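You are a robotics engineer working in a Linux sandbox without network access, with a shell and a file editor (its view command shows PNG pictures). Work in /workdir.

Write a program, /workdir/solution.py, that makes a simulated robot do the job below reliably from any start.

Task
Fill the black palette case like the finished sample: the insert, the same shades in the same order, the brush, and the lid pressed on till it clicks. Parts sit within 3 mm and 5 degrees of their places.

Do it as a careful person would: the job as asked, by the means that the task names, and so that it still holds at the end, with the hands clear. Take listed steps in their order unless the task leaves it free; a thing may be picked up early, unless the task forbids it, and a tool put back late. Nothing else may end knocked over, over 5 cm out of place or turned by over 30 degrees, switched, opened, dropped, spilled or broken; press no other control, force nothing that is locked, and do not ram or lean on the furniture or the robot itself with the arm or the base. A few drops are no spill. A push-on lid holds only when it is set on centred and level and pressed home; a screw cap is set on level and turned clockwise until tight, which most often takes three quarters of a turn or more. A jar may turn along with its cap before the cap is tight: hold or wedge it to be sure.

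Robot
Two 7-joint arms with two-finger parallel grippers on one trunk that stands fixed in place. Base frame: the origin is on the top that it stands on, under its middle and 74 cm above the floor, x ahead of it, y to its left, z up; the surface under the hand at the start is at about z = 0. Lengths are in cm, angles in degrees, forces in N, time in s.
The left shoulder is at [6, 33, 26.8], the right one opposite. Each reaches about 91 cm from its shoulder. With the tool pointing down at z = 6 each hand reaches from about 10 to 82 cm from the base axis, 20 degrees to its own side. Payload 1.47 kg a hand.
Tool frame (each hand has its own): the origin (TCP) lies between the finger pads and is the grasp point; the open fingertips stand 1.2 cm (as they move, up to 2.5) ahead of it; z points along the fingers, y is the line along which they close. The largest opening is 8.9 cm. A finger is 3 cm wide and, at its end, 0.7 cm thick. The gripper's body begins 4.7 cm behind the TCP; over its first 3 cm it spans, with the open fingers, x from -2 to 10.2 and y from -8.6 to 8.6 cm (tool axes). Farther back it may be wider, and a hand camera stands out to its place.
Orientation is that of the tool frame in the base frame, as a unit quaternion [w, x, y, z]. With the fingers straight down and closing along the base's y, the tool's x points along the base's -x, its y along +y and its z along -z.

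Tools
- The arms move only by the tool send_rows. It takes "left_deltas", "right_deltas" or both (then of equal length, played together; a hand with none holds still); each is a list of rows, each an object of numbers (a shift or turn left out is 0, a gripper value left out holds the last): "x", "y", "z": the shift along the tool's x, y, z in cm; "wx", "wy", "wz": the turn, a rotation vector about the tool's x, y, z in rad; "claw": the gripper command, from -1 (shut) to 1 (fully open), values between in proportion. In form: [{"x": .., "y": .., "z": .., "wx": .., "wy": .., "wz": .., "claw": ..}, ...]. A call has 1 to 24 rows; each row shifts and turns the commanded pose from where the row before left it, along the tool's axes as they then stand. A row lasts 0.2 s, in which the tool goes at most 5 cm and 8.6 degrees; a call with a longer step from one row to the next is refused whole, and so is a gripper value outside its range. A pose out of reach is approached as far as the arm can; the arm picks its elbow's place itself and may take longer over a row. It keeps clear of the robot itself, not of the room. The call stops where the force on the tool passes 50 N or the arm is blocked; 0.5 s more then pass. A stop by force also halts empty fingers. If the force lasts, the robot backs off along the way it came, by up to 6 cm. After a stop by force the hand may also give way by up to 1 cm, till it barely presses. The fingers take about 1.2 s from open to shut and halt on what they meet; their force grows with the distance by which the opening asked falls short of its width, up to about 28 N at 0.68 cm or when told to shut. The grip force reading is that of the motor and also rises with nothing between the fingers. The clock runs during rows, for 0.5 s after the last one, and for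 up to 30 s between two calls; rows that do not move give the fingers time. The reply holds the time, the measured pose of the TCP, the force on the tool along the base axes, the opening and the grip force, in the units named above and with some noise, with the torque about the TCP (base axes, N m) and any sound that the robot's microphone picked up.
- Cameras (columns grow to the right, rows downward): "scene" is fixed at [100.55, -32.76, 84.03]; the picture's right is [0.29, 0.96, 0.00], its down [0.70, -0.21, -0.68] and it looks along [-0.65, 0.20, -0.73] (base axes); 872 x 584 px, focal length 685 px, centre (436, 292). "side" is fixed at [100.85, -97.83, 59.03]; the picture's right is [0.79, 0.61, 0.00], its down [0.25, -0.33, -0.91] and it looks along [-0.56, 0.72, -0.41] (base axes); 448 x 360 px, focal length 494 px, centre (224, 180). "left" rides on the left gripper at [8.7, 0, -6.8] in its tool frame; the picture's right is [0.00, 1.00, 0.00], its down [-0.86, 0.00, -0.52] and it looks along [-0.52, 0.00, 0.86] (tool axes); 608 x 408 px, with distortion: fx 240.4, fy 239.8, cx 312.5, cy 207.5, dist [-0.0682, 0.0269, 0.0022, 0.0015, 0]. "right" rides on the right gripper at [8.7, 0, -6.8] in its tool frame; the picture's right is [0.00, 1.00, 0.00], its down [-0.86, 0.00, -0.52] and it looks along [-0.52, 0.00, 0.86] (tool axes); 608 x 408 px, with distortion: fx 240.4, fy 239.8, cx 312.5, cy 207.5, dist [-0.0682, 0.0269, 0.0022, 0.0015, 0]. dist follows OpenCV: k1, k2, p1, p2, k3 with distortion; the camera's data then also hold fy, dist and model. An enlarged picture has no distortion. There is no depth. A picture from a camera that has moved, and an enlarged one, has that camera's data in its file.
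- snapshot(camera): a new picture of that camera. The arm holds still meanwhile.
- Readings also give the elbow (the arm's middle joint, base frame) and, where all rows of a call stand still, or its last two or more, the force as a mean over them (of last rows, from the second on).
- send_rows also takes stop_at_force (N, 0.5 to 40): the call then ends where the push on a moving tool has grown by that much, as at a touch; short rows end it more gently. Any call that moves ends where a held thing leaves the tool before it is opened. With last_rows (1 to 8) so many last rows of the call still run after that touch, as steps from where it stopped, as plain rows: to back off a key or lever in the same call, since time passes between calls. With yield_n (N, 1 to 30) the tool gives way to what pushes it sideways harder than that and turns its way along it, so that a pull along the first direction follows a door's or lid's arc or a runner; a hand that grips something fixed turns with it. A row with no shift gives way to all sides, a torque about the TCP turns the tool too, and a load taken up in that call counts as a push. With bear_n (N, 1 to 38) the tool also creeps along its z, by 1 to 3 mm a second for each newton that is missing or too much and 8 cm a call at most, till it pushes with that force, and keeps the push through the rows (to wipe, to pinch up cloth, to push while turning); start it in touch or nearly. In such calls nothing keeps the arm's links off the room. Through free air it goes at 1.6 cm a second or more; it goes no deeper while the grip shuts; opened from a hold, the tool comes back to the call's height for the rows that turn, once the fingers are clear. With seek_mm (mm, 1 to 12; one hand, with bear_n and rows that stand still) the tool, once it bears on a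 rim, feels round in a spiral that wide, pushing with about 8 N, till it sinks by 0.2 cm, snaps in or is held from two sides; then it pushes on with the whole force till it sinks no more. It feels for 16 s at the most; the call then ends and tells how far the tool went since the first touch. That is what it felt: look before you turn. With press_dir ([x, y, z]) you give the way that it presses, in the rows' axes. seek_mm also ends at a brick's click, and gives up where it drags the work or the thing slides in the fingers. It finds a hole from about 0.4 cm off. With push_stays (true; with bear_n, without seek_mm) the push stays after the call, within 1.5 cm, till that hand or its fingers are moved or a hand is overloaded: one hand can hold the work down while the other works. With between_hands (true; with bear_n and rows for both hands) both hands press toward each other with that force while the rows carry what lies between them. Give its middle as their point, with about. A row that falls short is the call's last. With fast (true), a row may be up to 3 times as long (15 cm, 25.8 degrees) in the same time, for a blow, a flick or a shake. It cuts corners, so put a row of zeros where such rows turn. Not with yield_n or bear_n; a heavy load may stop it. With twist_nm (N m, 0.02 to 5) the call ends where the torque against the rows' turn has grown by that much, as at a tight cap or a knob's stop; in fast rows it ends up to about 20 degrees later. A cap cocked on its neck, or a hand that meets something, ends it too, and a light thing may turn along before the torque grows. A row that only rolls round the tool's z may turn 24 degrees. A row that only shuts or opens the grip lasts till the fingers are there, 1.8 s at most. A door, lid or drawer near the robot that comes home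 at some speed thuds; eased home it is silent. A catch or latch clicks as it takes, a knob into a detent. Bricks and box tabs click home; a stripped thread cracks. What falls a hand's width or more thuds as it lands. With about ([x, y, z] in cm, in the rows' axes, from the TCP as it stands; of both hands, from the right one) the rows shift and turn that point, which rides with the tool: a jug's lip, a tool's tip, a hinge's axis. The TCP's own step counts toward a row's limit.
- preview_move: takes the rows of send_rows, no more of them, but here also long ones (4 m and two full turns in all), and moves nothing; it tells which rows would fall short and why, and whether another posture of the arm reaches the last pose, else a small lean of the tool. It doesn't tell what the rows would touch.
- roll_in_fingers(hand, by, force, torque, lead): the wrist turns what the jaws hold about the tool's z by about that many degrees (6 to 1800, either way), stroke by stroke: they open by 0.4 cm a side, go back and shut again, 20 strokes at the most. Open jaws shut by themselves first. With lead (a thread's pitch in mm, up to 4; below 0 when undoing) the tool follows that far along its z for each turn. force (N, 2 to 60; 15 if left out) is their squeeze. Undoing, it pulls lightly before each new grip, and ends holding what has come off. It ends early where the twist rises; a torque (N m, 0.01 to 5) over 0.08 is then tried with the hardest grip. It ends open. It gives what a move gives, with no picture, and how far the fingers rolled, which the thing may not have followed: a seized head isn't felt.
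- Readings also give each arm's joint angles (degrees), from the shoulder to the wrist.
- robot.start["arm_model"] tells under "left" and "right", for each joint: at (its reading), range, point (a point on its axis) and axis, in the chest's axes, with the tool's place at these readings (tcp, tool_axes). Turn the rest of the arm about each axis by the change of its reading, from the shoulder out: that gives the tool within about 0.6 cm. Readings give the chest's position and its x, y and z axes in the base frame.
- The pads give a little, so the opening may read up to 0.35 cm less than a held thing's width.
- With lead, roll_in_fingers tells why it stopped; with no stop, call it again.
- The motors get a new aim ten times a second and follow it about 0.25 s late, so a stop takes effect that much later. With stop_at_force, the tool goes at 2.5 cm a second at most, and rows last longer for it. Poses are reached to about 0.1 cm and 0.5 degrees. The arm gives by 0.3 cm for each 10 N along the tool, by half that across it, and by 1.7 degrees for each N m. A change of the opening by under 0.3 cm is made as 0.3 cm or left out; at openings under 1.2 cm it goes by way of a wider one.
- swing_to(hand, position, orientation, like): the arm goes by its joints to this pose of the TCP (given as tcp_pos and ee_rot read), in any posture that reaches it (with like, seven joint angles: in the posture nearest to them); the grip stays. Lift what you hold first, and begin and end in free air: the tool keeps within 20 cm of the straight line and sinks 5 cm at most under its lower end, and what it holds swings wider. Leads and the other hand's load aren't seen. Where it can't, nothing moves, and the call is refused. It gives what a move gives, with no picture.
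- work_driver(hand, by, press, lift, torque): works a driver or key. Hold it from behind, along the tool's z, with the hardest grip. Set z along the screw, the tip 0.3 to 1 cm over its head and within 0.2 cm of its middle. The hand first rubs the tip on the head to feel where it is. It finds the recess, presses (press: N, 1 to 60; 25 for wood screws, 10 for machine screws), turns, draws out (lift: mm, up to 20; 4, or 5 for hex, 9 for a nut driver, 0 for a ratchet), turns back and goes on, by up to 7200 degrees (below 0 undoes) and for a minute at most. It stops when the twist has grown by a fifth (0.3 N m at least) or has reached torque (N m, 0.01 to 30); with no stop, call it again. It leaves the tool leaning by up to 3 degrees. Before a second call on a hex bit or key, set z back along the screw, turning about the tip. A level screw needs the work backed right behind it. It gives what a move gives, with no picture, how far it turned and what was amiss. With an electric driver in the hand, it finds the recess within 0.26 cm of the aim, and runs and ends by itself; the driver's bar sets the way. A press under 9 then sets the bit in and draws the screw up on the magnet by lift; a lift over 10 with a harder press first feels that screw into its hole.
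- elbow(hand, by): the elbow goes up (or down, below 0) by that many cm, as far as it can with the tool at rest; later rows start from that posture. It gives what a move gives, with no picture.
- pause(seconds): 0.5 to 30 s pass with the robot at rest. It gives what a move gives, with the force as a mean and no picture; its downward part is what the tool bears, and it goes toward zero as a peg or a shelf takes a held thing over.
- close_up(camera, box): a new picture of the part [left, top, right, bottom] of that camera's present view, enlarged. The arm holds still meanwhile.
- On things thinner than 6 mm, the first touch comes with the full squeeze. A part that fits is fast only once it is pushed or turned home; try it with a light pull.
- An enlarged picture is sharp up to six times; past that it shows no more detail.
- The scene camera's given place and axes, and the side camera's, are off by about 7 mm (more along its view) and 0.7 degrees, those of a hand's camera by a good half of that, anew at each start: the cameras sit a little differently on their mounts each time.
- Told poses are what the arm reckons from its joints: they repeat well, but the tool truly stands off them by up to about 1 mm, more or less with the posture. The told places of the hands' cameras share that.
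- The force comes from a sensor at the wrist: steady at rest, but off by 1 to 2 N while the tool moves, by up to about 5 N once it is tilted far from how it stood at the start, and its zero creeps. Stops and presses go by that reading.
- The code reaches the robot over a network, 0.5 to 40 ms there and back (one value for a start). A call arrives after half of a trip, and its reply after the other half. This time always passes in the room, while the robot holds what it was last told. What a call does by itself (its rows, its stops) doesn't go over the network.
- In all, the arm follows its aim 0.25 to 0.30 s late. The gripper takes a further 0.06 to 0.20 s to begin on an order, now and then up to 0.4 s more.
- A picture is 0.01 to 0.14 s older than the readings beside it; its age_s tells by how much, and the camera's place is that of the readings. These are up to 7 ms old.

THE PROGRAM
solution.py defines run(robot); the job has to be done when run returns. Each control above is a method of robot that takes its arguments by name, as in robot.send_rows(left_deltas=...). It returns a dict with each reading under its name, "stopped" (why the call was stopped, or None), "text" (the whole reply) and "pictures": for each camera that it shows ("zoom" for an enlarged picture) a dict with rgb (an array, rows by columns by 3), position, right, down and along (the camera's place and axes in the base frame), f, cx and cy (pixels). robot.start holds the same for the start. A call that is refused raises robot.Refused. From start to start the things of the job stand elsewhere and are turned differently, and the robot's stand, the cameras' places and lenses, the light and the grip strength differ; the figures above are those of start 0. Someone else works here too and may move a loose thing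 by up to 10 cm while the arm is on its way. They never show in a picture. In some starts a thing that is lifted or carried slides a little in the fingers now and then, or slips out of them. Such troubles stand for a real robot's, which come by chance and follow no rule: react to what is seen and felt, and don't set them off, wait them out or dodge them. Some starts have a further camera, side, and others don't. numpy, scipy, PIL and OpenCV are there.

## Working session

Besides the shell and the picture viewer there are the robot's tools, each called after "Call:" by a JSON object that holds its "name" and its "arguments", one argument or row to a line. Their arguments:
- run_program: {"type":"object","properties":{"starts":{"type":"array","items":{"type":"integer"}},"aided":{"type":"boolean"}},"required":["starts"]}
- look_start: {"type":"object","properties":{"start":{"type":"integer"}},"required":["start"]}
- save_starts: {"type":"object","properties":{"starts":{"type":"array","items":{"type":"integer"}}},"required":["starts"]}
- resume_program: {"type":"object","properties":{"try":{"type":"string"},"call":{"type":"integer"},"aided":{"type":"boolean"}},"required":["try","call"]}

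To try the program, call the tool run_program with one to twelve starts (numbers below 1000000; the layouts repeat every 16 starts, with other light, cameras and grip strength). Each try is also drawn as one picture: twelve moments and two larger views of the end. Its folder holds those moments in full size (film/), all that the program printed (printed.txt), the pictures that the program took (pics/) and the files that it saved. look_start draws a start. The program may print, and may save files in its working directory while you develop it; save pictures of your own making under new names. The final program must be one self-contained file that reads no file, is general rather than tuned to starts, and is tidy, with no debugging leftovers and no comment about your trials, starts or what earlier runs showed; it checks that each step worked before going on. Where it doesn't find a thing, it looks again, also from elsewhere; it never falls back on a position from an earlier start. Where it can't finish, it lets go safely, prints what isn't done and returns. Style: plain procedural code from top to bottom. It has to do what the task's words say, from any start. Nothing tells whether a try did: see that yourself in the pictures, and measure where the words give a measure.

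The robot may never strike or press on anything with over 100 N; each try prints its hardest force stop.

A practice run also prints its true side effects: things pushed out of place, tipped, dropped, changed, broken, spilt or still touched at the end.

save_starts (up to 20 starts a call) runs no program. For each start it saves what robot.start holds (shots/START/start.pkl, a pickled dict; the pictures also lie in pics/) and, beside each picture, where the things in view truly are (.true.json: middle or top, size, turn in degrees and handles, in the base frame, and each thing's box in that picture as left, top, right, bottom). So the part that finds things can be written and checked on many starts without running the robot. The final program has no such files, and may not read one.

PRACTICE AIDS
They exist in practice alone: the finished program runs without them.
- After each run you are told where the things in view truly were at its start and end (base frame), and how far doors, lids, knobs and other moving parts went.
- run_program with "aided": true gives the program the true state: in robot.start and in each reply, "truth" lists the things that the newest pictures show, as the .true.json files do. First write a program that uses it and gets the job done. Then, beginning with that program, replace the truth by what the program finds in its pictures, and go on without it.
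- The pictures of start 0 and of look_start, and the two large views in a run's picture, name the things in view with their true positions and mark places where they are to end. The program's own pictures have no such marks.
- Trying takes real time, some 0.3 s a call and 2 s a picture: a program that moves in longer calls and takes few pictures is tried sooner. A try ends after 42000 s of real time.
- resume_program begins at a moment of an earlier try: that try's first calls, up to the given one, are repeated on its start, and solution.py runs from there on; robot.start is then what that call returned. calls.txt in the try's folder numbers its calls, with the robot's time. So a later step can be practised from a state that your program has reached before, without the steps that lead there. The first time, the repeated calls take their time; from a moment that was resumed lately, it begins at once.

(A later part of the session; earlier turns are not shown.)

Call:
{"name": "run_program", "arguments": {
  "starts": [1000,1001,1002,1003,1004,1005,1006,1007,1008,1009,1010,1011]
}}

```text
start 1000: the program ran to its end; ended at 742 s after 728 calls; force stops 0; side effects: none; picture: runs/034_start1000/film.png
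truly, at the start (base frame, cm): palette insert middle [20.2, -1.5, 1.5], turned -3.0 degrees; pink eyeshadow middle [52.6, -37.2, 2.3], turned 135.0 degrees; cream eyeshadow middle [44.4, -29.1, 2.3], turned 135.0 degrees; purple eyeshadow middle [62.4, -27.3, 2.3], turned 135.0 degrees; orange eyeshadow middle [54.3, -19.2, 2.3], turned 135.0 degrees; brown eyeshadow middle [53.5, -28.3, 2.3], turned 135.0 degrees; eye brush middle [30.6, 6.6, 2.1], turned 135.0 degrees; palette lid middle [47.9, -5.5, 1.4], turned 105.0 degrees; blue eyeshadow middle [48.5, -33.2, 2.3], turned 135.0 degrees; finished sample middle [30.1, -23.6, 3.9], turned 135.0 degrees; palette kit board middle [38.4, -15.3, 1.1], turned 135.0 degrees; palette case middle [37.7, -16.0, 1.5], turned 135.0 degrees; green eyeshadow middle [49.4, -24.2, 2.3], turned 135.0 degrees
truly, at the end (base frame, cm): palette insert middle [37.7, -15.9, 1.9], turned 135.0 degrees; pink eyeshadow middle [41.6, -20.8, 2.2], turned 135.0 degrees; cream eyeshadow middle [39.4, -18.6, 2.2], turned 136.0 degrees; purple eyeshadow middle [37.2, -16.4, 2.2], turned 136.0 degrees; orange eyeshadow middle [35.0, -14.2, 2.2], turned 135.0 degrees; brown eyeshadow middle [32.8, -12.0, 2.2], turned -45.0 degrees; eye brush middle [38.9, -14.8, 2.3], turned 135.0 degrees; palette lid middle [37.7, -15.9, 2.5], turned -45.0 degrees; palette case middle [37.7, -15.9, 1.5], turned 135.0 degrees; finished sample middle [30.2, -23.6, 3.9], turned 135.0 degrees; palette kit board middle [38.4, -15.3, 1.1], turned 135.0 degrees; green eyeshadow middle [49.4, -24.1, 2.3], turned 135.0 degrees; blue eyeshadow middle [48.6, -33.2, 2.3], turned 135.0 degrees
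Done: the case is filled like the sample and its lid has clicked shut.

start 1001: the program ran to its end; ended at 712 s after 710 calls; force stops 0; side effects: none; picture: runs/034_start1001/film.png
truly, at the start (base frame, cm): palette insert middle [40.1, -0.6, 1.5], turned -145.0 degrees; pink eyeshadow middle [52.6, -37.2, 2.3], turned 135.0 degrees; cream eyeshadow middle [44.4, -29.1, 2.3], turned 135.0 degrees; purple eyeshadow middle [62.4, -27.3, 2.3], turned 135.0 degrees; orange eyeshadow middle [54.3, -19.2, 2.3], turned 135.0 degrees; brown eyeshadow middle [53.5, -28.3, 2.3], turned 135.0 degrees; eye brush middle [30.6, 6.6, 2.1], turned 135.0 degrees; palette lid middle [17.6, -11.9, 1.4], turned 40.0 degrees; finished sample middle [30.1, -23.6, 3.9], turned 135.0 degrees; blue eyeshadow middle [48.5, -33.2, 2.3], turned 135.0 degrees; green eyeshadow middle [49.4, -24.2, 2.3], turned 135.0 degrees; palette case middle [37.7, -16.0, 1.5], turned 135.0 degrees; palette kit board middle [38.4, -15.3, 1.1], turned 135.0 degrees
truly, at the end (base frame, cm): palette insert middle [37.8, -16.1, 1.9], turned 135.0 degrees; pink eyeshadow middle [41.6, -21.0, 2.2], turned 136.0 degrees; cream eyeshadow middle [39.4, -18.9, 2.2], turned 136.0 degrees; purple eyeshadow middle [37.3, -16.7, 2.2], turned 136.0 degrees; orange eyeshadow middle [35.1, -14.5, 2.2], turned 136.0 degrees; brown eyeshadow middle [32.9, -12.3, 2.2], turned -48.0 degrees; eye brush middle [38.9, -14.9, 2.3], turned 135.0 degrees; palette lid middle [37.7, -16.1, 2.5], turned -45.0 degrees; palette case middle [37.7, -16.1, 1.5], turned 135.0 degrees; finished sample middle [30.2, -23.6, 3.9], turned 135.0 degrees; palette kit board middle [38.4, -15.3, 1.1],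 turned 135.0 degrees; green eyeshadow middle [49.4, -24.2, 2.3], turned 135.0 degrees; blue eyeshadow middle [48.5, -33.2, 2.3], turned 135.0 degrees
Done: the case is filled like the sample and its lid has clicked shut.

start 1002: the program ran to its end; ended at 728 s after 709 calls; force stops 0; side effects: none; picture: runs/034_start1002/film.png
truly, at the start (base frame, cm): palette insert middle [25.0, 0.9, 1.5], turned 135.0 degrees; pink eyeshadow middle [52.6, -37.2, 2.3], turned 135.0 degrees; cream eyeshadow middle [44.4, -29.1, 2.3], turned 135.0 degrees; purple eyeshadow middle [62.4, -27.3, 2.3], turned 135.0 degrees; orange eyeshadow middle [54.3, -19.2, 2.3], turned 135.0 degrees; brown eyeshadow middle [53.5, -28.3, 2.3], turned 135.0 degrees; eye brush middle [30.6, 6.6, 2.1], turned 135.0 degrees; palette lid middle [12.2, -8.8, 1.4], turned -118.0 degrees; finished sample middle [30.1, -23.6, 3.9], turned 135.0 degrees; green eyeshadow middle [49.4, -24.2, 2.3], turned 135.0 degrees; blue eyeshadow middle [48.5, -33.2, 2.3], turned 135.0 degrees; palette case middle [37.7, -16.0, 1.5], turned 135.0 degrees; palette kit board middle [38.4, -15.3, 1.1], turned 135.0 degrees
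truly, at the end (base frame, cm): palette insert middle [37.6, -15.9, 1.9], turned 135.0 degrees; pink eyeshadow middle [41.5, -20.9, 2.2], turned 136.0 degrees; cream eyeshadow middle [39.3, -18.7, 2.2], turned 135.0 degrees; purple eyeshadow middle [37.1, -16.5, 2.2], turned 135.0 degrees; orange eyeshadow middle [34.9, -14.3, 2.2], turned 135.0 degrees; brown eyeshadow middle [32.7, -12.1, 2.2], turned -46.0 degrees; eye brush middle [38.7, -14.6, 2.3], turned 135.0 degrees; palette lid middle [37.6, -16.0, 2.5], turned 135.0 degrees; palette case middle [37.6, -16.0, 1.5], turned 135.0 degrees; finished sample middle [30.1, -23.6, 3.9], turned 135.0 degrees; palette kit board middle [38.4, -15.3, 1.1], turned 135.0 degrees; green eyeshadow middle [49.4, -24.2, 2.3], turned 135.0 degrees; blue eyeshadow middle [48.5, -33.2, 2.3], turned 135.0 degrees
Done: the case is filled like the sample and its lid has clicked shut.

start 1003: the program ran to its end; ended at 722 s after 709 calls; force stops 0; side effects: none; picture: runs/034_start1003/film.png
truly, at the start (base frame, cm): palette insert middle [25.0, 0.9, 1.5], turned 135.0 degrees; pink eyeshadow middle [52.6, -37.2, 2.3], turned 135.0 degrees; cream eyeshadow middle [44.4, -29.1, 2.3], turned 135.0 degrees; purple eyeshadow middle [62.4, -27.3, 2.3], turned 135.0 degrees; orange eyeshadow middle [54.3, -19.2, 2.3], turned 135.0 degrees; brown eyeshadow middle [53.5, -28.3, 2.3], turned 135.0 degrees; eye brush middle [30.6, 6.6, 2.1], turned 135.0 degrees; palette lid middle [18.2, -5.8, 1.4], turned 135.0 degrees; blue eyeshadow middle [48.5, -33.2, 2.3], turned 135.0 degrees; green eyeshadow middle [49.4, -24.2, 2.3], turned 135.0 degrees; finished sample middle [30.1, -23.6, 3.9], turned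 135.0 degrees; palette kit board middle [38.4, -15.3, 1.1], turned 135.0 degrees; palette case middle [37.7, -16.0, 1.5], turned 135.0 degrees
truly, at the end (base frame, cm): palette insert middle [37.6, -15.9, 1.9], turned 135.0 degrees; pink eyeshadow middle [41.4, -20.9, 2.2], turned 133.0 degrees; cream eyeshadow middle [39.3, -18.7, 2.2], turned 135.0 degrees; purple eyeshadow middle [37.1, -16.5, 2.2], turned 134.0 degrees; orange eyeshadow middle [34.8, -14.3, 2.2], turned 136.0 degrees; brown eyeshadow middle [32.7, -12.2, 2.2], turned -45.0 degrees; eye brush middle [38.7, -14.8, 2.3], turned 135.0 degrees; palette lid middle [37.6, -16.0, 2.5], turned -45.0 degrees; palette case middle [37.6, -16.0, 1.5], turned 135.0 degrees; finished sample middle [30.2, -23.6, 3.9], turned 135.0 degrees; palette kit board middle [38.4, -15.3, 1.1], turned 135.0 degrees; green eyeshadow middle [49.4, -24.2, 2.3], turned 135.0 degrees; blue eyeshadow middle [48.5, -33.2, 2.3], turned 135.0 degrees
Done: the case is filled like the sample and its lid has clicked shut.

start 1004: the program ran to its end; ended at 719 s after 706 calls; force stops 0; side effects: none; picture: runs/034_start1004/film.png
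truly, at the start (base frame, cm): palette insert middle [32.0, -6.1, 1.5], turned 135.0 degrees; pink eyeshadow middle [59.6, -44.3, 2.3], turned 135.0 degrees; cream eyeshadow middle [51.5, -36.2, 2.3], turned 135.0 degrees; purple eyeshadow middle [69.5, -34.4, 2.3], turned 135.0 degrees; orange eyeshadow middle [61.4, -26.3, 2.3], turned 135.0 degrees; brown eyeshadow middle [60.5, -35.3, 2.3], turned 135.0 degrees; eye brush middle [37.7, -0.5, 2.1], turned 135.0 degrees; palette lid middle [25.3, -12.9, 1.4], turned 135.0 degrees; finished sample middle [37.2, -30.7, 3.9], turned 135.0 degrees; palette case middle [44.8, -23.1, 1.5], turned 135.0 degrees; palette kit board middle [45.5, -22.4, 1.1], turned 135.0 degrees; green eyeshadow middle [56.4, -31.2, 2.3], turned 135.0 degrees; blue eyeshadow middle [55.6, -40.3, 2.3], turned 135.0 degrees
truly, at the end (base frame, cm): palette insert middle [45.0, -23.1, 1.8], turned 135.0 degrees; pink eyeshadow middle [48.8, -28.0, 2.2], turned 135.0 degrees; cream eyeshadow middle [46.6, -25.9, 2.2], turned 135.0 degrees; purple eyeshadow middle [44.4, -23.6, 2.2], turned 135.0 degrees; orange eyeshadow middle [42.2, -21.5, 2.2], turned 135.0 degrees; brown eyeshadow middle [40.0, -19.3, 2.2], turned 135.0 degrees; eye brush middle [46.1, -21.9, 2.3], turned 135.0 degrees; palette lid middle [44.9, -23.1, 2.5], turned -45.0 degrees; palette case middle [44.9, -23.1, 1.5], turned 135.0 degrees; finished sample middle [37.2, -30.7, 3.9], turned 135.0 degrees; palette kit board middle [45.5, -22.4, 1.1], turned 135.0 degrees; green eyeshadow middle [56.4, -31.2, 2.3], turned 135.0 degrees; blue eyeshadow middle [55.6, -40.3, 2.3], turned 135.0 degrees
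Done: the case is filled like the sample and its lid has clicked shut.

start 1005: the program ran to its end; ended at 719 s after 706 calls; force stops 0; side effects: none; picture: runs/034_start1005/film.png
truly, at the start (base frame, cm): palette insert middle [25.0, 0.9, 1.5], turned 135.0 degrees; pink eyeshadow middle [52.6, -37.2, 2.3], turned 135.0 degrees; cream eyeshadow middle [44.4, -29.1, 2.3], turned 135.0 degrees; purple eyeshadow middle [62.4, -27.3, 2.3], turned 135.0 degrees; orange eyeshadow middle [54.3, -19.2, 2.3], turned 135.0 degrees; brown eyeshadow middle [53.5, -28.3, 2.3], turned 135.0 degrees; eye brush middle [30.6, 6.6, 2.1], turned 135.0 degrees; palette lid middle [18.2, -5.8, 1.4], turned 135.0 degrees; blue eyeshadow middle [48.5, -33.2, 2.3], turned 135.0 degrees; green eyeshadow middle [49.4, -24.2, 2.3], turned 135.0 degrees; finished sample middle [30.1, -23.6, 3.9], turned 135.0 degrees; palette case middle [37.7, -16.0, 1.5], turned 135.0 degrees; palette kit board middle [38.4, -15.3, 1.1], turned 135.0 degrees
truly, at the end (base frame, cm): palette insert middle [37.7, -15.9, 1.8], turned 135.0 degrees; pink eyeshadow middle [41.5, -21.0, 2.2], turned 133.0 degrees; cream eyeshadow middle [39.3, -18.7, 2.2], turned 124.0 degrees; purple eyeshadow middle [37.1, -16.5, 2.2], turned 135.0 degrees; orange eyeshadow middle [34.9, -14.4, 2.2], turned 135.0 degrees; brown eyeshadow middle [32.8, -12.2, 2.2], turned -37.0 degrees; eye brush middle [38.8, -14.7, 2.3], turned 135.0 degrees; palette lid middle [37.7, -16.0, 2.5], turned -45.0 degrees; palette case middle [37.7, -16.0, 1.5], turned 135.0 degrees; finished sample middle [30.1, -23.6, 3.9], turned 135.0 degrees; palette kit board middle [38.4, -15.3, 1.1], turned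 135.0 degrees; green eyeshadow middle [49.4, -24.2, 2.3], turned 135.0 degrees; blue eyeshadow middle [48.5, -33.2, 2.3], turned 135.0 degrees
Done: the case is filled like the sample and its lid has clicked shut.

start 1006: the program ran to its end; ended at 695 s after 704 calls; force stops 0; side effects: none; picture: runs/034_start1006/film.png
truly, at the start (base frame, cm): palette insert middle [32.0, -6.1, 1.5], turned 135.0 degrees; pink eyeshadow middle [59.6, -44.3, 2.3], turned 135.0 degrees; cream eyeshadow middle [51.5, -36.2, 2.3], turned 135.0 degrees; purple eyeshadow middle [69.5, -34.4, 2.3], turned 135.0 degrees; orange eyeshadow middle [61.4, -26.3, 2.3], turned 135.0 degrees; brown eyeshadow middle [60.5, -35.3, 2.3], turned 135.0 degrees; eye brush middle [37.7, -0.5, 2.1], turned 135.0 degrees; palette lid middle [25.3, -12.9, 1.4], turned 135.0 degrees; finished sample middle [37.2, -30.7, 3.9], turned 135.0 degrees; palette case middle [44.8, -23.1, 1.5], turned 135.0 degrees; palette kit board middle [45.5, -22.4, 1.1], turned 135.0 degrees; blue eyeshadow middle [55.6, -40.3, 2.3], turned 135.0 degrees; green eyeshadow middle [56.4, -31.2, 2.3], turned 135.0 degrees
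truly, at the end (base frame, cm): palette insert middle [44.7, -23.0, 1.9], turned 135.0 degrees; pink eyeshadow middle [48.6, -27.9, 2.2], turned 135.0 degrees; cream eyeshadow middle [46.4, -25.8, 2.2], turned 134.0 degrees; purple eyeshadow middle [44.2, -23.6, 2.2], turned 135.0 degrees; orange eyeshadow middle [41.9, -21.4, 2.2], turned 135.0 degrees; brown eyeshadow middle [39.8, -19.2, 2.2], turned 136.0 degrees; eye brush middle [45.8, -21.8, 2.3], turned 135.0 degrees; palette lid middle [44.7, -23.1, 2.5], turned -45.0 degrees; palette case middle [44.7, -23.1, 1.5], turned 135.0 degrees; finished sample middle [37.2, -30.7, 3.9], turned 135.0 degrees; palette kit board middle [45.5, -22.4, 1.1], turned 135.0 degrees; green eyeshadow middle [56.5, -31.2, 2.3], turned 135.0 degrees; blue eyeshadow middle [55.6, -40.3, 2.3], turned 135.0 degrees
Done: the case is filled like the sample and its lid has clicked shut.

start 1007: the program ran to its end; ended at 720 s after 707 calls; force stops 0; side effects: none; picture: runs/034_start1007/film.png
truly, at the start (base frame, cm): palette insert middle [32.0, -6.1, 1.5], turned 135.0 degrees; pink eyeshadow middle [59.6, -44.3, 2.3], turned 135.0 degrees; cream eyeshadow middle [51.5, -36.2, 2.3], turned 135.0 degrees; purple eyeshadow middle [69.5, -34.4, 2.3], turned 135.0 degrees; orange eyeshadow middle [61.4, -26.3, 2.3], turned 135.0 degrees; brown eyeshadow middle [60.5, -35.3, 2.3], turned 135.0 degrees; eye brush middle [37.7, -0.5, 2.1], turned 135.0 degrees; palette lid middle [25.3, -12.9, 1.4], turned 135.0 degrees; blue eyeshadow middle [55.6, -40.3, 2.3], turned 135.0 degrees; finished sample middle [37.2, -30.7, 3.9], turned 135.0 degrees; green eyeshadow middle [56.4, -31.2, 2.3],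 turned 135.0 degrees; palette case middle [44.8, -23.1, 1.5], turned 135.0 degrees; palette kit board middle [45.5, -22.4, 1.1], turned 135.0 degrees
truly, at the end (base frame, cm): palette insert middle [44.8, -23.0, 1.8], turned 135.0 degrees; pink eyeshadow middle [48.6, -27.9, 2.2], turned 135.0 degrees; cream eyeshadow middle [46.4, -25.7, 2.2], turned 135.0 degrees; purple eyeshadow middle [44.3, -23.5, 2.2], turned 135.0 degrees; orange eyeshadow middle [42.1, -21.3, 2.2], turned 135.0 degrees; brown eyeshadow middle [39.8, -19.1, 2.2], turned 135.0 degrees; eye brush middle [45.9, -21.7, 2.3], turned 135.0 degrees; palette lid middle [44.7, -23.0, 2.5], turned -45.0 degrees; palette case middle [44.7, -23.0, 1.5], turned 135.0 degrees; finished sample middle [37.2, -30.6, 3.9], turned 135.0 degrees; palette kit board middle [45.5, -22.4, 1.1], turned 135.0 degrees; green eyeshadow middle [56.5, -31.2, 2.3], turned 135.0 degrees; blue eyeshadow middle [55.6, -40.3, 2.3], turned 135.0 degrees
Done: the case is filled like the sample and its lid has clicked shut.

start 1008: the program ran to its end; ended at 708 s after 703 calls; force stops 0; side effects: none; picture: runs/034_start1008/film.png
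truly, at the start (base frame, cm): palette insert middle [22.3, 5.8, 1.5], turned -42.0 degrees; pink eyeshadow middle [52.6, -37.2, 2.3], turned 135.0 degrees; cream eyeshadow middle [44.4, -29.1, 2.3], turned 135.0 degrees; purple eyeshadow middle [62.4, -27.3, 2.3], turned 135.0 degrees; orange eyeshadow middle [54.3, -19.2, 2.3], turned 135.0 degrees; brown eyeshadow middle [53.5, -28.3, 2.3], turned 135.0 degrees; eye brush middle [30.6, 6.6, 2.1], turned 135.0 degrees; palette lid middle [13.7, -6.2, 1.4], turned 43.0 degrees; blue eyeshadow middle [48.5, -33.2, 2.3], turned 135.0 degrees; green eyeshadow middle [49.4, -24.2, 2.3], turned 135.0 degrees; finished sample middle [30.1, -23.6, 3.9], turned 135.0 degrees; palette case middle [37.7, -16.0, 1.5], turned 135.0 degrees; palette kit board middle [38.4, -15.3, 1.1], turned 135.0 degrees
truly, at the end (base frame, cm): palette insert middle [37.8, -16.0, 1.8], turned 135.0 degrees; pink eyeshadow middle [41.5, -21.0, 2.2], turned 135.0 degrees; cream eyeshadow middle [39.4, -18.7, 2.2], turned 135.0 degrees; purple eyeshadow middle [37.1, -16.6, 2.2], turned 135.0 degrees; orange eyeshadow middle [35.0, -14.4, 2.2], turned 135.0 degrees; brown eyeshadow middle [32.8, -12.2, 2.2], turned -45.0 degrees; eye brush middle [38.9, -14.9, 2.3], turned 135.0 degrees; palette lid middle [37.7, -16.0, 2.5], turned -45.0 degrees; palette case middle [37.7, -16.0, 1.5], turned 135.0 degrees; finished sample middle [30.1, -23.6, 3.9], turned 135.0 degrees; palette kit board middle [38.4, -15.3, 1.1], turned 135.0 degrees; green eyeshadow middle [49.4, -24.2, 2.3], turned 135.0 degrees; blue eyeshadow middle [48.5, -33.2, 2.3], turned 135.0 degrees
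Done: the case is filled like the sample and its lid has clicked shut.

start 1009: the program ran to its end; ended at 709 s after 706 calls; force stops 0; side effects: none; picture: runs/034_start1009/film.png
truly, at the start (base frame, cm): palette insert middle [28.5, -2.6, 1.5], turned 135.0 degrees; pink eyeshadow middle [56.1, -40.8, 2.3], turned 135.0 degrees; cream eyeshadow middle [48.0, -32.6, 2.3], turned 135.0 degrees; purple eyeshadow middle [66.0, -30.9, 2.3], turned 135.0 degrees; orange eyeshadow middle [57.9, -22.7, 2.3], turned 135.0 degrees; brown eyeshadow middle [57.0, -31.8, 2.3], turned 135.0 degrees; eye brush middle [34.2, 3.1, 2.1], turned 135.0 degrees; palette lid middle [23.8, -17.5, 1.4], turned 46.0 degrees; blue eyeshadow middle [52.1, -36.7, 2.3], turned 135.0 degrees; palette case middle [41.2, -19.6, 1.5], turned 135.0 degrees; palette kit board middle [41.9, -18.9, 1.1], turned 135.0 degrees; green eyeshadow middle [52.9, -27.7, 2.3], turned 135.0 degrees; finished sample middle [33.7, -27.1, 3.9], turned 135.0 degrees
truly, at the end (base frame, cm): palette insert middle [41.2, -19.6, 1.9], turned 135.0 degrees; pink eyeshadow middle [45.1, -24.6, 2.2], turned 135.0 degrees; cream eyeshadow middle [42.9, -22.3, 2.2], turned 136.0 degrees; purple eyeshadow middle [40.7, -20.1, 2.2], turned 133.0 degrees; orange eyeshadow middle [38.4, -18.0, 2.2], turned 135.0 degrees; brown eyeshadow middle [36.3, -15.8, 2.2], turned 135.0 degrees; eye brush middle [42.3, -18.5, 2.3], turned 135.0 degrees; palette lid middle [41.2, -19.6, 2.5], turned -45.0 degrees; palette case middle [41.2, -19.6, 1.5], turned 135.0 degrees; finished sample middle [33.7, -27.1, 3.9], turned 135.0 degrees; palette kit board middle [42.0, -18.9, 1.1], turned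 135.0 degrees; green eyeshadow middle [52.9, -27.7, 2.3], turned 135.0 degrees; blue eyeshadow middle [52.1, -36.7, 2.3], turned 135.0 degrees
Done: the case is filled like the sample and its lid has clicked shut.

start 1010: the program ran to its end; ended at 761 s after 752 calls; force stops 0; side effects: none; picture: runs/034_start1010/film.png
truly, at the start (base frame, cm): palette insert middle [25.0, 0.9, 1.5], turned 135.0 degrees; pink eyeshadow middle [52.6, -37.2, 2.3], turned 135.0 degrees; cream eyeshadow middle [44.4, -29.1, 2.3], turned 135.0 degrees; purple eyeshadow middle [62.4, -27.3, 2.3], turned 135.0 degrees; orange eyeshadow middle [54.3, -19.2, 2.3], turned 135.0 degrees; brown eyeshadow middle [53.5, -28.3, 2.3], turned 135.0 degrees; eye brush middle [30.6, 6.6, 2.1], turned 135.0 degrees; palette lid middle [15.7, -6.5, 1.4], turned -42.0 degrees; finished sample middle [30.1, -23.6, 3.9], turned 135.0 degrees; palette kit board middle [38.4, -15.3, 1.1], turned 135.0 degrees; palette case middle [37.7, -16.0, 1.5], turned 135.0 degrees; blue eyeshadow middle [48.5, -33.2, 2.3], turned 135.0 degrees; green eyeshadow middle [49.4, -24.2, 2.3], turned 135.0 degrees
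truly, at the end (base frame, cm): palette insert middle [37.7, -15.9, 1.9], turned 135.0 degrees; pink eyeshadow middle [41.6, -20.9, 2.2], turned 135.0 degrees; cream eyeshadow middle [39.3, -18.6, 2.2], turned 136.0 degrees; purple eyeshadow middle [37.1, -16.5, 2.2], turned 143.0 degrees; orange eyeshadow middle [34.9, -14.3, 2.2], turned 144.0 degrees; brown eyeshadow middle [32.8, -12.1, 2.2], turned -44.0 degrees; eye brush middle [38.9, -14.7, 2.3], turned 135.0 degrees; palette lid middle [37.7, -16.0, 2.5], turned 135.0 degrees; palette case middle [37.7, -16.0, 1.5], turned 135.0 degrees; finished sample middle [30.1, -23.6, 3.9], turned 135.0 degrees; palette kit board middle [38.4, -15.3, 1.1], turned 135.0 degrees; green eyeshadow middle [49.4, -24.2, 2.3], turned 135.0 degrees; blue eyeshadow middle [48.5, -33.2, 2.3], turned 135.0 degrees
Done: the case is filled like the sample and its lid has clicked shut.

start 1011: the program ran to its end; ended at 741 s after 716 calls; force stops 0; side effects: none; picture: runs/034_start1011/film.png
truly, at the start (base frame, cm): palette insert middle [25.0, 0.9, 1.5], turned 135.0 degrees; pink eyeshadow middle [52.6, -37.2, 2.3], turned 135.0 degrees; cream eyeshadow middle [44.4, -29.1, 2.3], turned 135.0 degrees; purple eyeshadow middle [62.4, -27.3, 2.3], turned 135.0 degrees; orange eyeshadow middle [54.3, -19.2, 2.3], turned 135.0 degrees; brown eyeshadow middle [53.5, -28.3, 2.3], turned 135.0 degrees; eye brush middle [30.6, 6.6, 2.1], turned 135.0 degrees; palette lid middle [15.6, -9.6, 1.4], turned 65.0 degrees; blue eyeshadow middle [48.5, -33.2, 2.3], turned 135.0 degrees; finished sample middle [30.1, -23.6, 3.9], turned 135.0 degrees; green eyeshadow middle [49.4, -24.2, 2.3], turned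 135.0 degrees; palette case middle [37.7, -16.0, 1.5], turned 135.0 degrees; palette kit board middle [38.4, -15.3, 1.1], turned 135.0 degrees
truly, at the end (base frame, cm): palette insert middle [37.7, -16.1, 1.9], turned 135.0 degrees; pink eyeshadow middle [41.5, -21.0, 2.2], turned 135.0 degrees; cream eyeshadow middle [39.4, -18.9, 2.2], turned 135.0 degrees; purple eyeshadow middle [37.2, -16.7, 2.2], turned 134.0 degrees; orange eyeshadow middle [35.0, -14.5, 2.2], turned 135.0 degrees; brown eyeshadow middle [32.8, -12.3, 2.2], turned -46.0 degrees; eye brush middle [38.9, -14.9, 2.3], turned 135.0 degrees; palette lid middle [37.7, -16.1, 2.5], turned -45.0 degrees; palette case middle [37.7, -16.1, 1.5], turned 135.0 degrees; finished sample middle [30.1, -23.6, 3.9], turned 135.0 degrees; palette kit board middle [38.4, -15.3, 1.1], turned 135.0 degrees; green eyeshadow middle [49.4, -24.2, 2.3], turned 135.0 degrees; blue eyeshadow middle [48.5, -33.2, 2.3], turned 135.0 degrees
Done: the case is filled like the sample and its lid has clicked shut.
```

```bash
cd /workdir && md5sum solution.py && ls runs/034_start1010 runs/034_start1010/film | head -40 && head -c 1500 runs/034_start1010/calls.txt; echo; for d in runs/034_*; do echo $d $(wc -l < $d/calls.txt) $(grep -c -i -E "left the tool|slip|thud" $d/calls.txt) $(cat $d/printed.txt | head -3); done
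```

```text
730a895ebcf27f9bd457515503f011fa  solution.py
runs/034_start1010:
calls.txt
film
film.png
pics
printed.txt
solution.py

runs/034_start1010/film:
00_0s.png
01_25s.png
02_59s.png
03_85s.png
04_138s.png
05_192s.png
06_238s.png
07_330s.png
08_407s.png
09_507s.png
10_694s.png
11_761s.png
1 5.4 s send_rows
2 8.1 s swing_to
3 9.1 s pause
4 9.1 s close_up
5 11.5 s preview_move
6 14.5 s send_rows
7 15.5 s pause
8 15.5 s close_up
9 15.5 s preview_move
10 16.7 s send_rows
11 17.7 s pause
12 17.7 s close_up
13 17.7 s preview_move
14 18.6 s send_rows
15 19.6 s pause
16 19.6 s close_up
17 19.6 s preview_move
18 20.6 s send_rows
19 21.6 s pause
20 21.6 s close_up
21 21.6 s preview_move
22 25.1 s send_rows
23 26.1 s pause
24 26.1 s close_up
25 26.2 s preview_move
26 29.5 s send_rows
27 30.5 s pause
28 30.5 s close_up
29 30.5 s preview_move
30 31.5 s send_rows
31 32.5 s pause
32 32.5 s close_up
33 32.5 s preview_move
34 33.5 s send_rows
35 34.5 s pause
36 34.5 s close_up
37 34.5 s preview_move
38 35.8 s send_rows
39 36.8 s pause
40 36.8 s close_up
41 38.1 s send_rows
42 39.1 s pause
43 39.1 s preview_move
44 40.3 s send_rows
45 41.3 s pause
46 41.3 s close_up
47 41.4 s preview_move
48 42.3 s send_rows
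49 43.3 s pause
50 43.3 s close_up
51 44.4 s send_rows
52 46.4 s send_rows
53 47.4 s pause
54 48.5 s send_rows
55 49.7 s send_rows
56 50.8 s send_rows
57 52.0 s send_rows
58 53.1 s send_rows
59 54.3 s send_rows
60 55.5 s send_rows
61 56.8 s send_rows
62 58.6 s send_rows
63 60.5 s send_rows
64 61.5 s pause
65 61.5 s preview_move
66 62.9 s send_rows
67 68.2 s send_rows
68 69.0 s send_rows
69 70.0 s pause
70 70.0 s close_up
71 70.0 s preview_move
72 71.5 s send_rows
73 72.5 s pause
74 72.5 s close_up
75 72.5 s preview_move
76 74.1 s send_rows
77 75.1 s pause
78 75.1 s close_up
runs/034_start1000 728 0 Done: the case is filled like the sample and its lid has clicked shut.
runs/034_start1001 710 0 Done: the case is filled like the sample and its lid has clicked shut.
runs/034_start1002 709 0 Done: the case is filled like the sample and its lid has clicked shut.
runs/034_start1003 709 0 Done: the case is filled like the sample and its lid has clicked shut.
runs/034_start1004 706 0 Done: the case is filled like the sample and its lid has clicked shut.
runs/034_start1005 706 0 Done: the case is filled like the sample and its lid has clicked shut.
runs/034_start1006 704 0 Done: the case is filled like the sample and its lid has clicked shut.
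runs/034_start1007 707 0 Done: the case is filled like the sample and its lid has clicked shut.
runs/034_start1008 703 0 Done: the case is filled like the sample and its lid has clicked shut.
runs/034_start1009 706 0 Done: the case is filled like the sample and its lid has clicked shut.
runs/034_start1010 752 0 Done: the case is filled like the sample and its lid has clicked shut.
runs/034_start1011 716 0 Done: the case is filled like the sample and its lid has clicked shut.
```

View /workdir/runs/034_start1010/film.png

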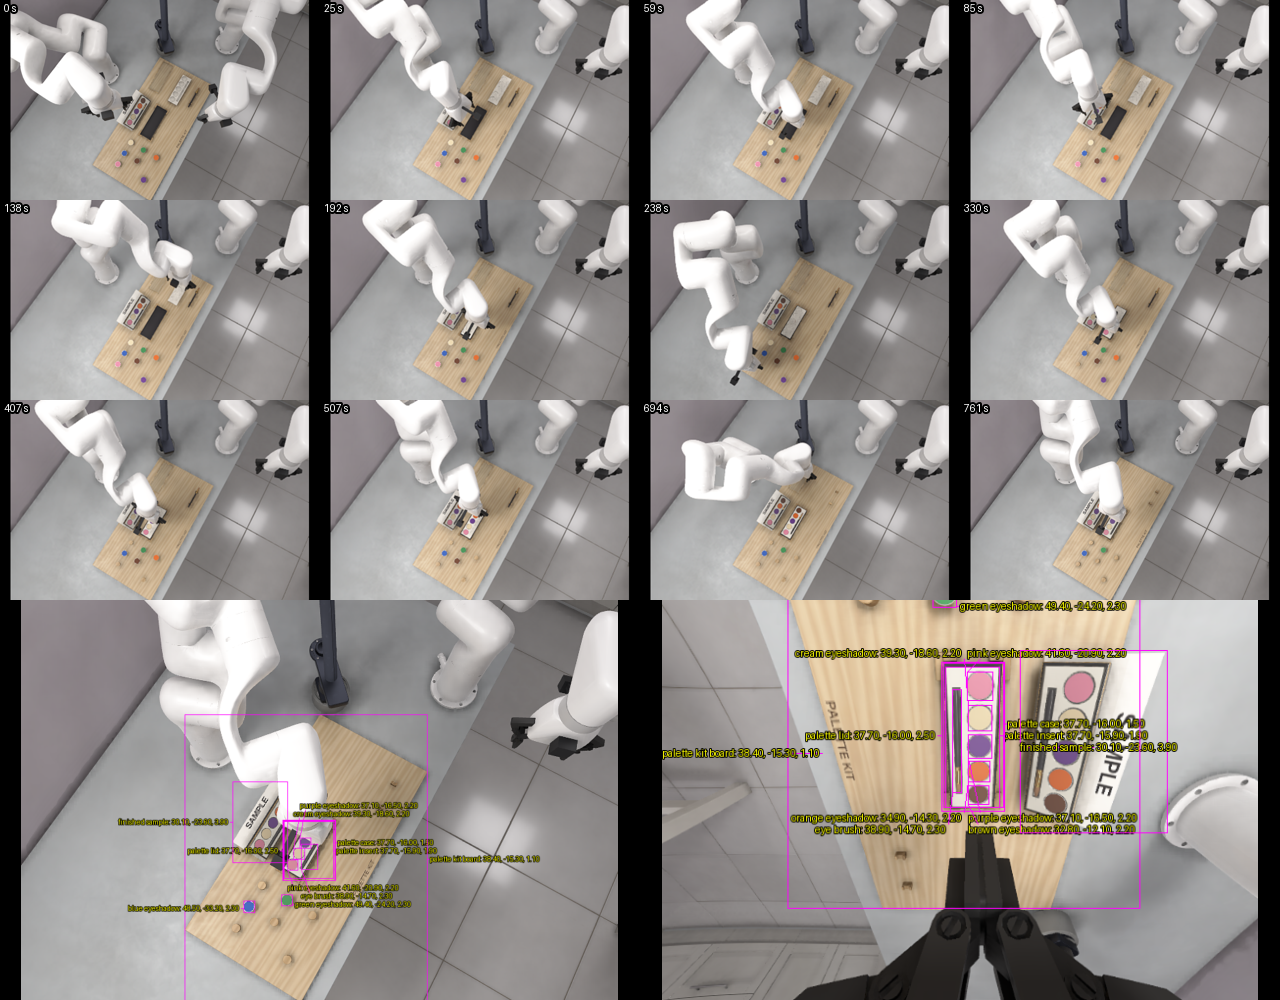

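```bash
cd /workdir && ls runs/034_start1010/pics | head -6; python3 - <<'E'
import glob,os
for d in sorted(glob.glob('runs/034_*')):
    L=[l.split() for l in open(d+'/calls.txt')]
    idx=[int(l[0]) for l in L if l[3]=='close_up']
    gaps=[b-a for a,b in zip([0]+idx,idx+[len(L)])]
    print(d[-4:],len(idx),len(glob.glob(d+'/pics/*.png')),' '.join(f'{i}:{g}' for i,g in enumerate(gaps) if g>6))
E
```

```text
000_left.json
000_left.png
000_right.json
000_right.png
000_scene.json
000_scene.png
1000 93 97 12:20 19:7 21:8 23:20 25:17 27:19 30:24 32:8 34:16 36:17 39:8 41:8 43:18 45:18 50:8 52:16 54:18 59:8 61:16 63:17 68:8 70:15 72:18 75:8 77:8 79:15 81:17 84:30 86:8 88:18 90:18 93:17
1001 91 95 12:20 19:7 21:8 23:17 25:19 28:24 30:8 32:15 34:18 37:8 39:8 41:19 43:17 48:8 50:15 52:17 57:8 59:15 61:18 66:8 68:15 70:17 73:8 75:8 77:18 79:18 82:30 84:8 86:18 88:20 91:17
1002 91 95 12:20 19:7 21:8 23:17 25:19 28:23 30:8 32:16 34:18 37:8 39:8 41:17 43:19 48:8 50:15 52:17 57:8 59:16 61:17 66:8 68:15 70:18 73:8 75:8 77:16 79:18 82:30 84:8 86:19 88:21 91:16
1003 91 95 12:19 19:7 21:8 23:17 25:18 28:22 30:8 32:16 34:18 37:8 39:8 41:18 43:17 48:8 50:18 52:18 57:8 59:15 61:18 66:8 68:16 70:18 73:8 75:8 77:17 79:18 82:29 84:8 86:18 88:20 91:17
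1004 91 95 12:20 19:7 21:8 23:17 25:19 28:22 30:8 32:16 34:18 37:8 39:8 41:18 43:18 48:8 50:16 52:17 57:8 59:16 61:17 66:8 68:16 70:18 73:8 75:8 77:17 79:18 82:31 84:8 86:18 88:18 91:16
1005 91 95 12:20 19:7 21:8 23:18 25:19 28:22 30:8 32:16 34:17 37:8 39:8 41:18 43:18 48:8 50:16 52:18 57:8 59:16 61:18 66:8 68:16 70:17 73:8 75:8 77:16 79:17 82:30 84:8 86:18 88:18 91:18
1006 91 95 12:20 19:7 21:8 23:16 25:19 28:21 30:8 32:15 34:17 37:8 39:8 41:19 43:17 48:8 50:17 52:17 57:8 59:16 61:17 66:8 68:17 70:17 73:8 75:8 77:16 79:18 82:31 84:8 86:17 88:18 91:18
1007 91 95 12:20 19:7 21:8 23:17 25:20 28:22 30:8 32:15 34:17 37:8 39:8 41:17 43:18 48:8 50:15 52:18 57:8 59:17 61:17 66:8 68:16 70:18 73:8 75:8 77:16 79:18 82:31 84:8 86:17 88:19 91:18
1008 91 95 12:20 19:7 21:8 23:16 25:19 28:20 30:8 32:16 34:18 37:8 39:8 41:18 43:18 48:8 50:15 52:17 57:8 59:16 61:18 66:8 68:17 70:17 73:8 75:8 77:16 79:17 82:31 84:8 86:18 88:18 91:17
1009 91 95 12:20 19:7 21:8 23:17 25:19 28:23 30:8 32:15 34:17 37:8 39:8 41:17 43:18 48:8 50:16 52:17 57:8 59:16 61:18 66:8 68:15 70:18 73:8 75:8 77:17 79:18 82:31 84:8 86:19 88:17 91:17
1010 98 102 12:20 19:7 21:8 23:16 25:19 28:23 30:8 32:16 34:18 37:8 39:8 41:17 43:18 48:8 50:17 52:17 57:8 59:21 61:8 66:17 68:17 73:8 75:16 77:18 80:8 82:8 84:16 86:18 89:29 91:8 93:17 95:18 98:14
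1011 93 97 12:20 19:7 21:8 23:17 25:19 28:21 30:8 32:17 34:18 37:8 39:8 41:18 43:17 48:8 50:17 52:18 57:8 59:15 61:18 66:8 68:15 70:17 73:8 75:8 77:17 79:18 82:29 84:8 86:17 88:9 90:18 93:17
```

```bash
cd /workdir && ls runs/034_start1010/pics | sed -n 7,14p; cat > /tmp/sh.py <<'E'
import sys,glob,cv2,numpy as np
ims=[]
for a in sys.argv[3:]:
    r,ns=a.split(':'); fs=sorted(glob.glob(f'/workdir/runs/{r}/pics/*zoom*.png'))
    for n in ns.split(','):
        im=cv2.imread(fs[int(n)]); s=float(sys.argv[2]); im=cv2.resize(im,(int(608*s),int(408*s)),interpolation=cv2.INTER_AREA)
        cv2.putText(im,r[-4:]+':'+n,(5,20),0,0.6,(0,0,255),2); ims.append(im)
c=int(sys.argv[1])
while len(ims)%c: ims.append(ims[0]*0)
cv2.imwrite('/tmp/a.png',np.vstack([np.hstack(ims[k:k+c]) for k in range(0,len(ims),c)]))
E
python3 /tmp/sh.py 4 0.55 034_start1010:57,58,59,60,61,62,63,64,65,66,67,68 034_start1011:85,86,87,88,89,90,91,92 034_start1000:22,23,24,25,26,27,28,29
```

```text
000_side.json
000_side.png
005_zoom.json
005_zoom.png
010_zoom.json
010_zoom.png
015_zoom.json
015_zoom.png
```

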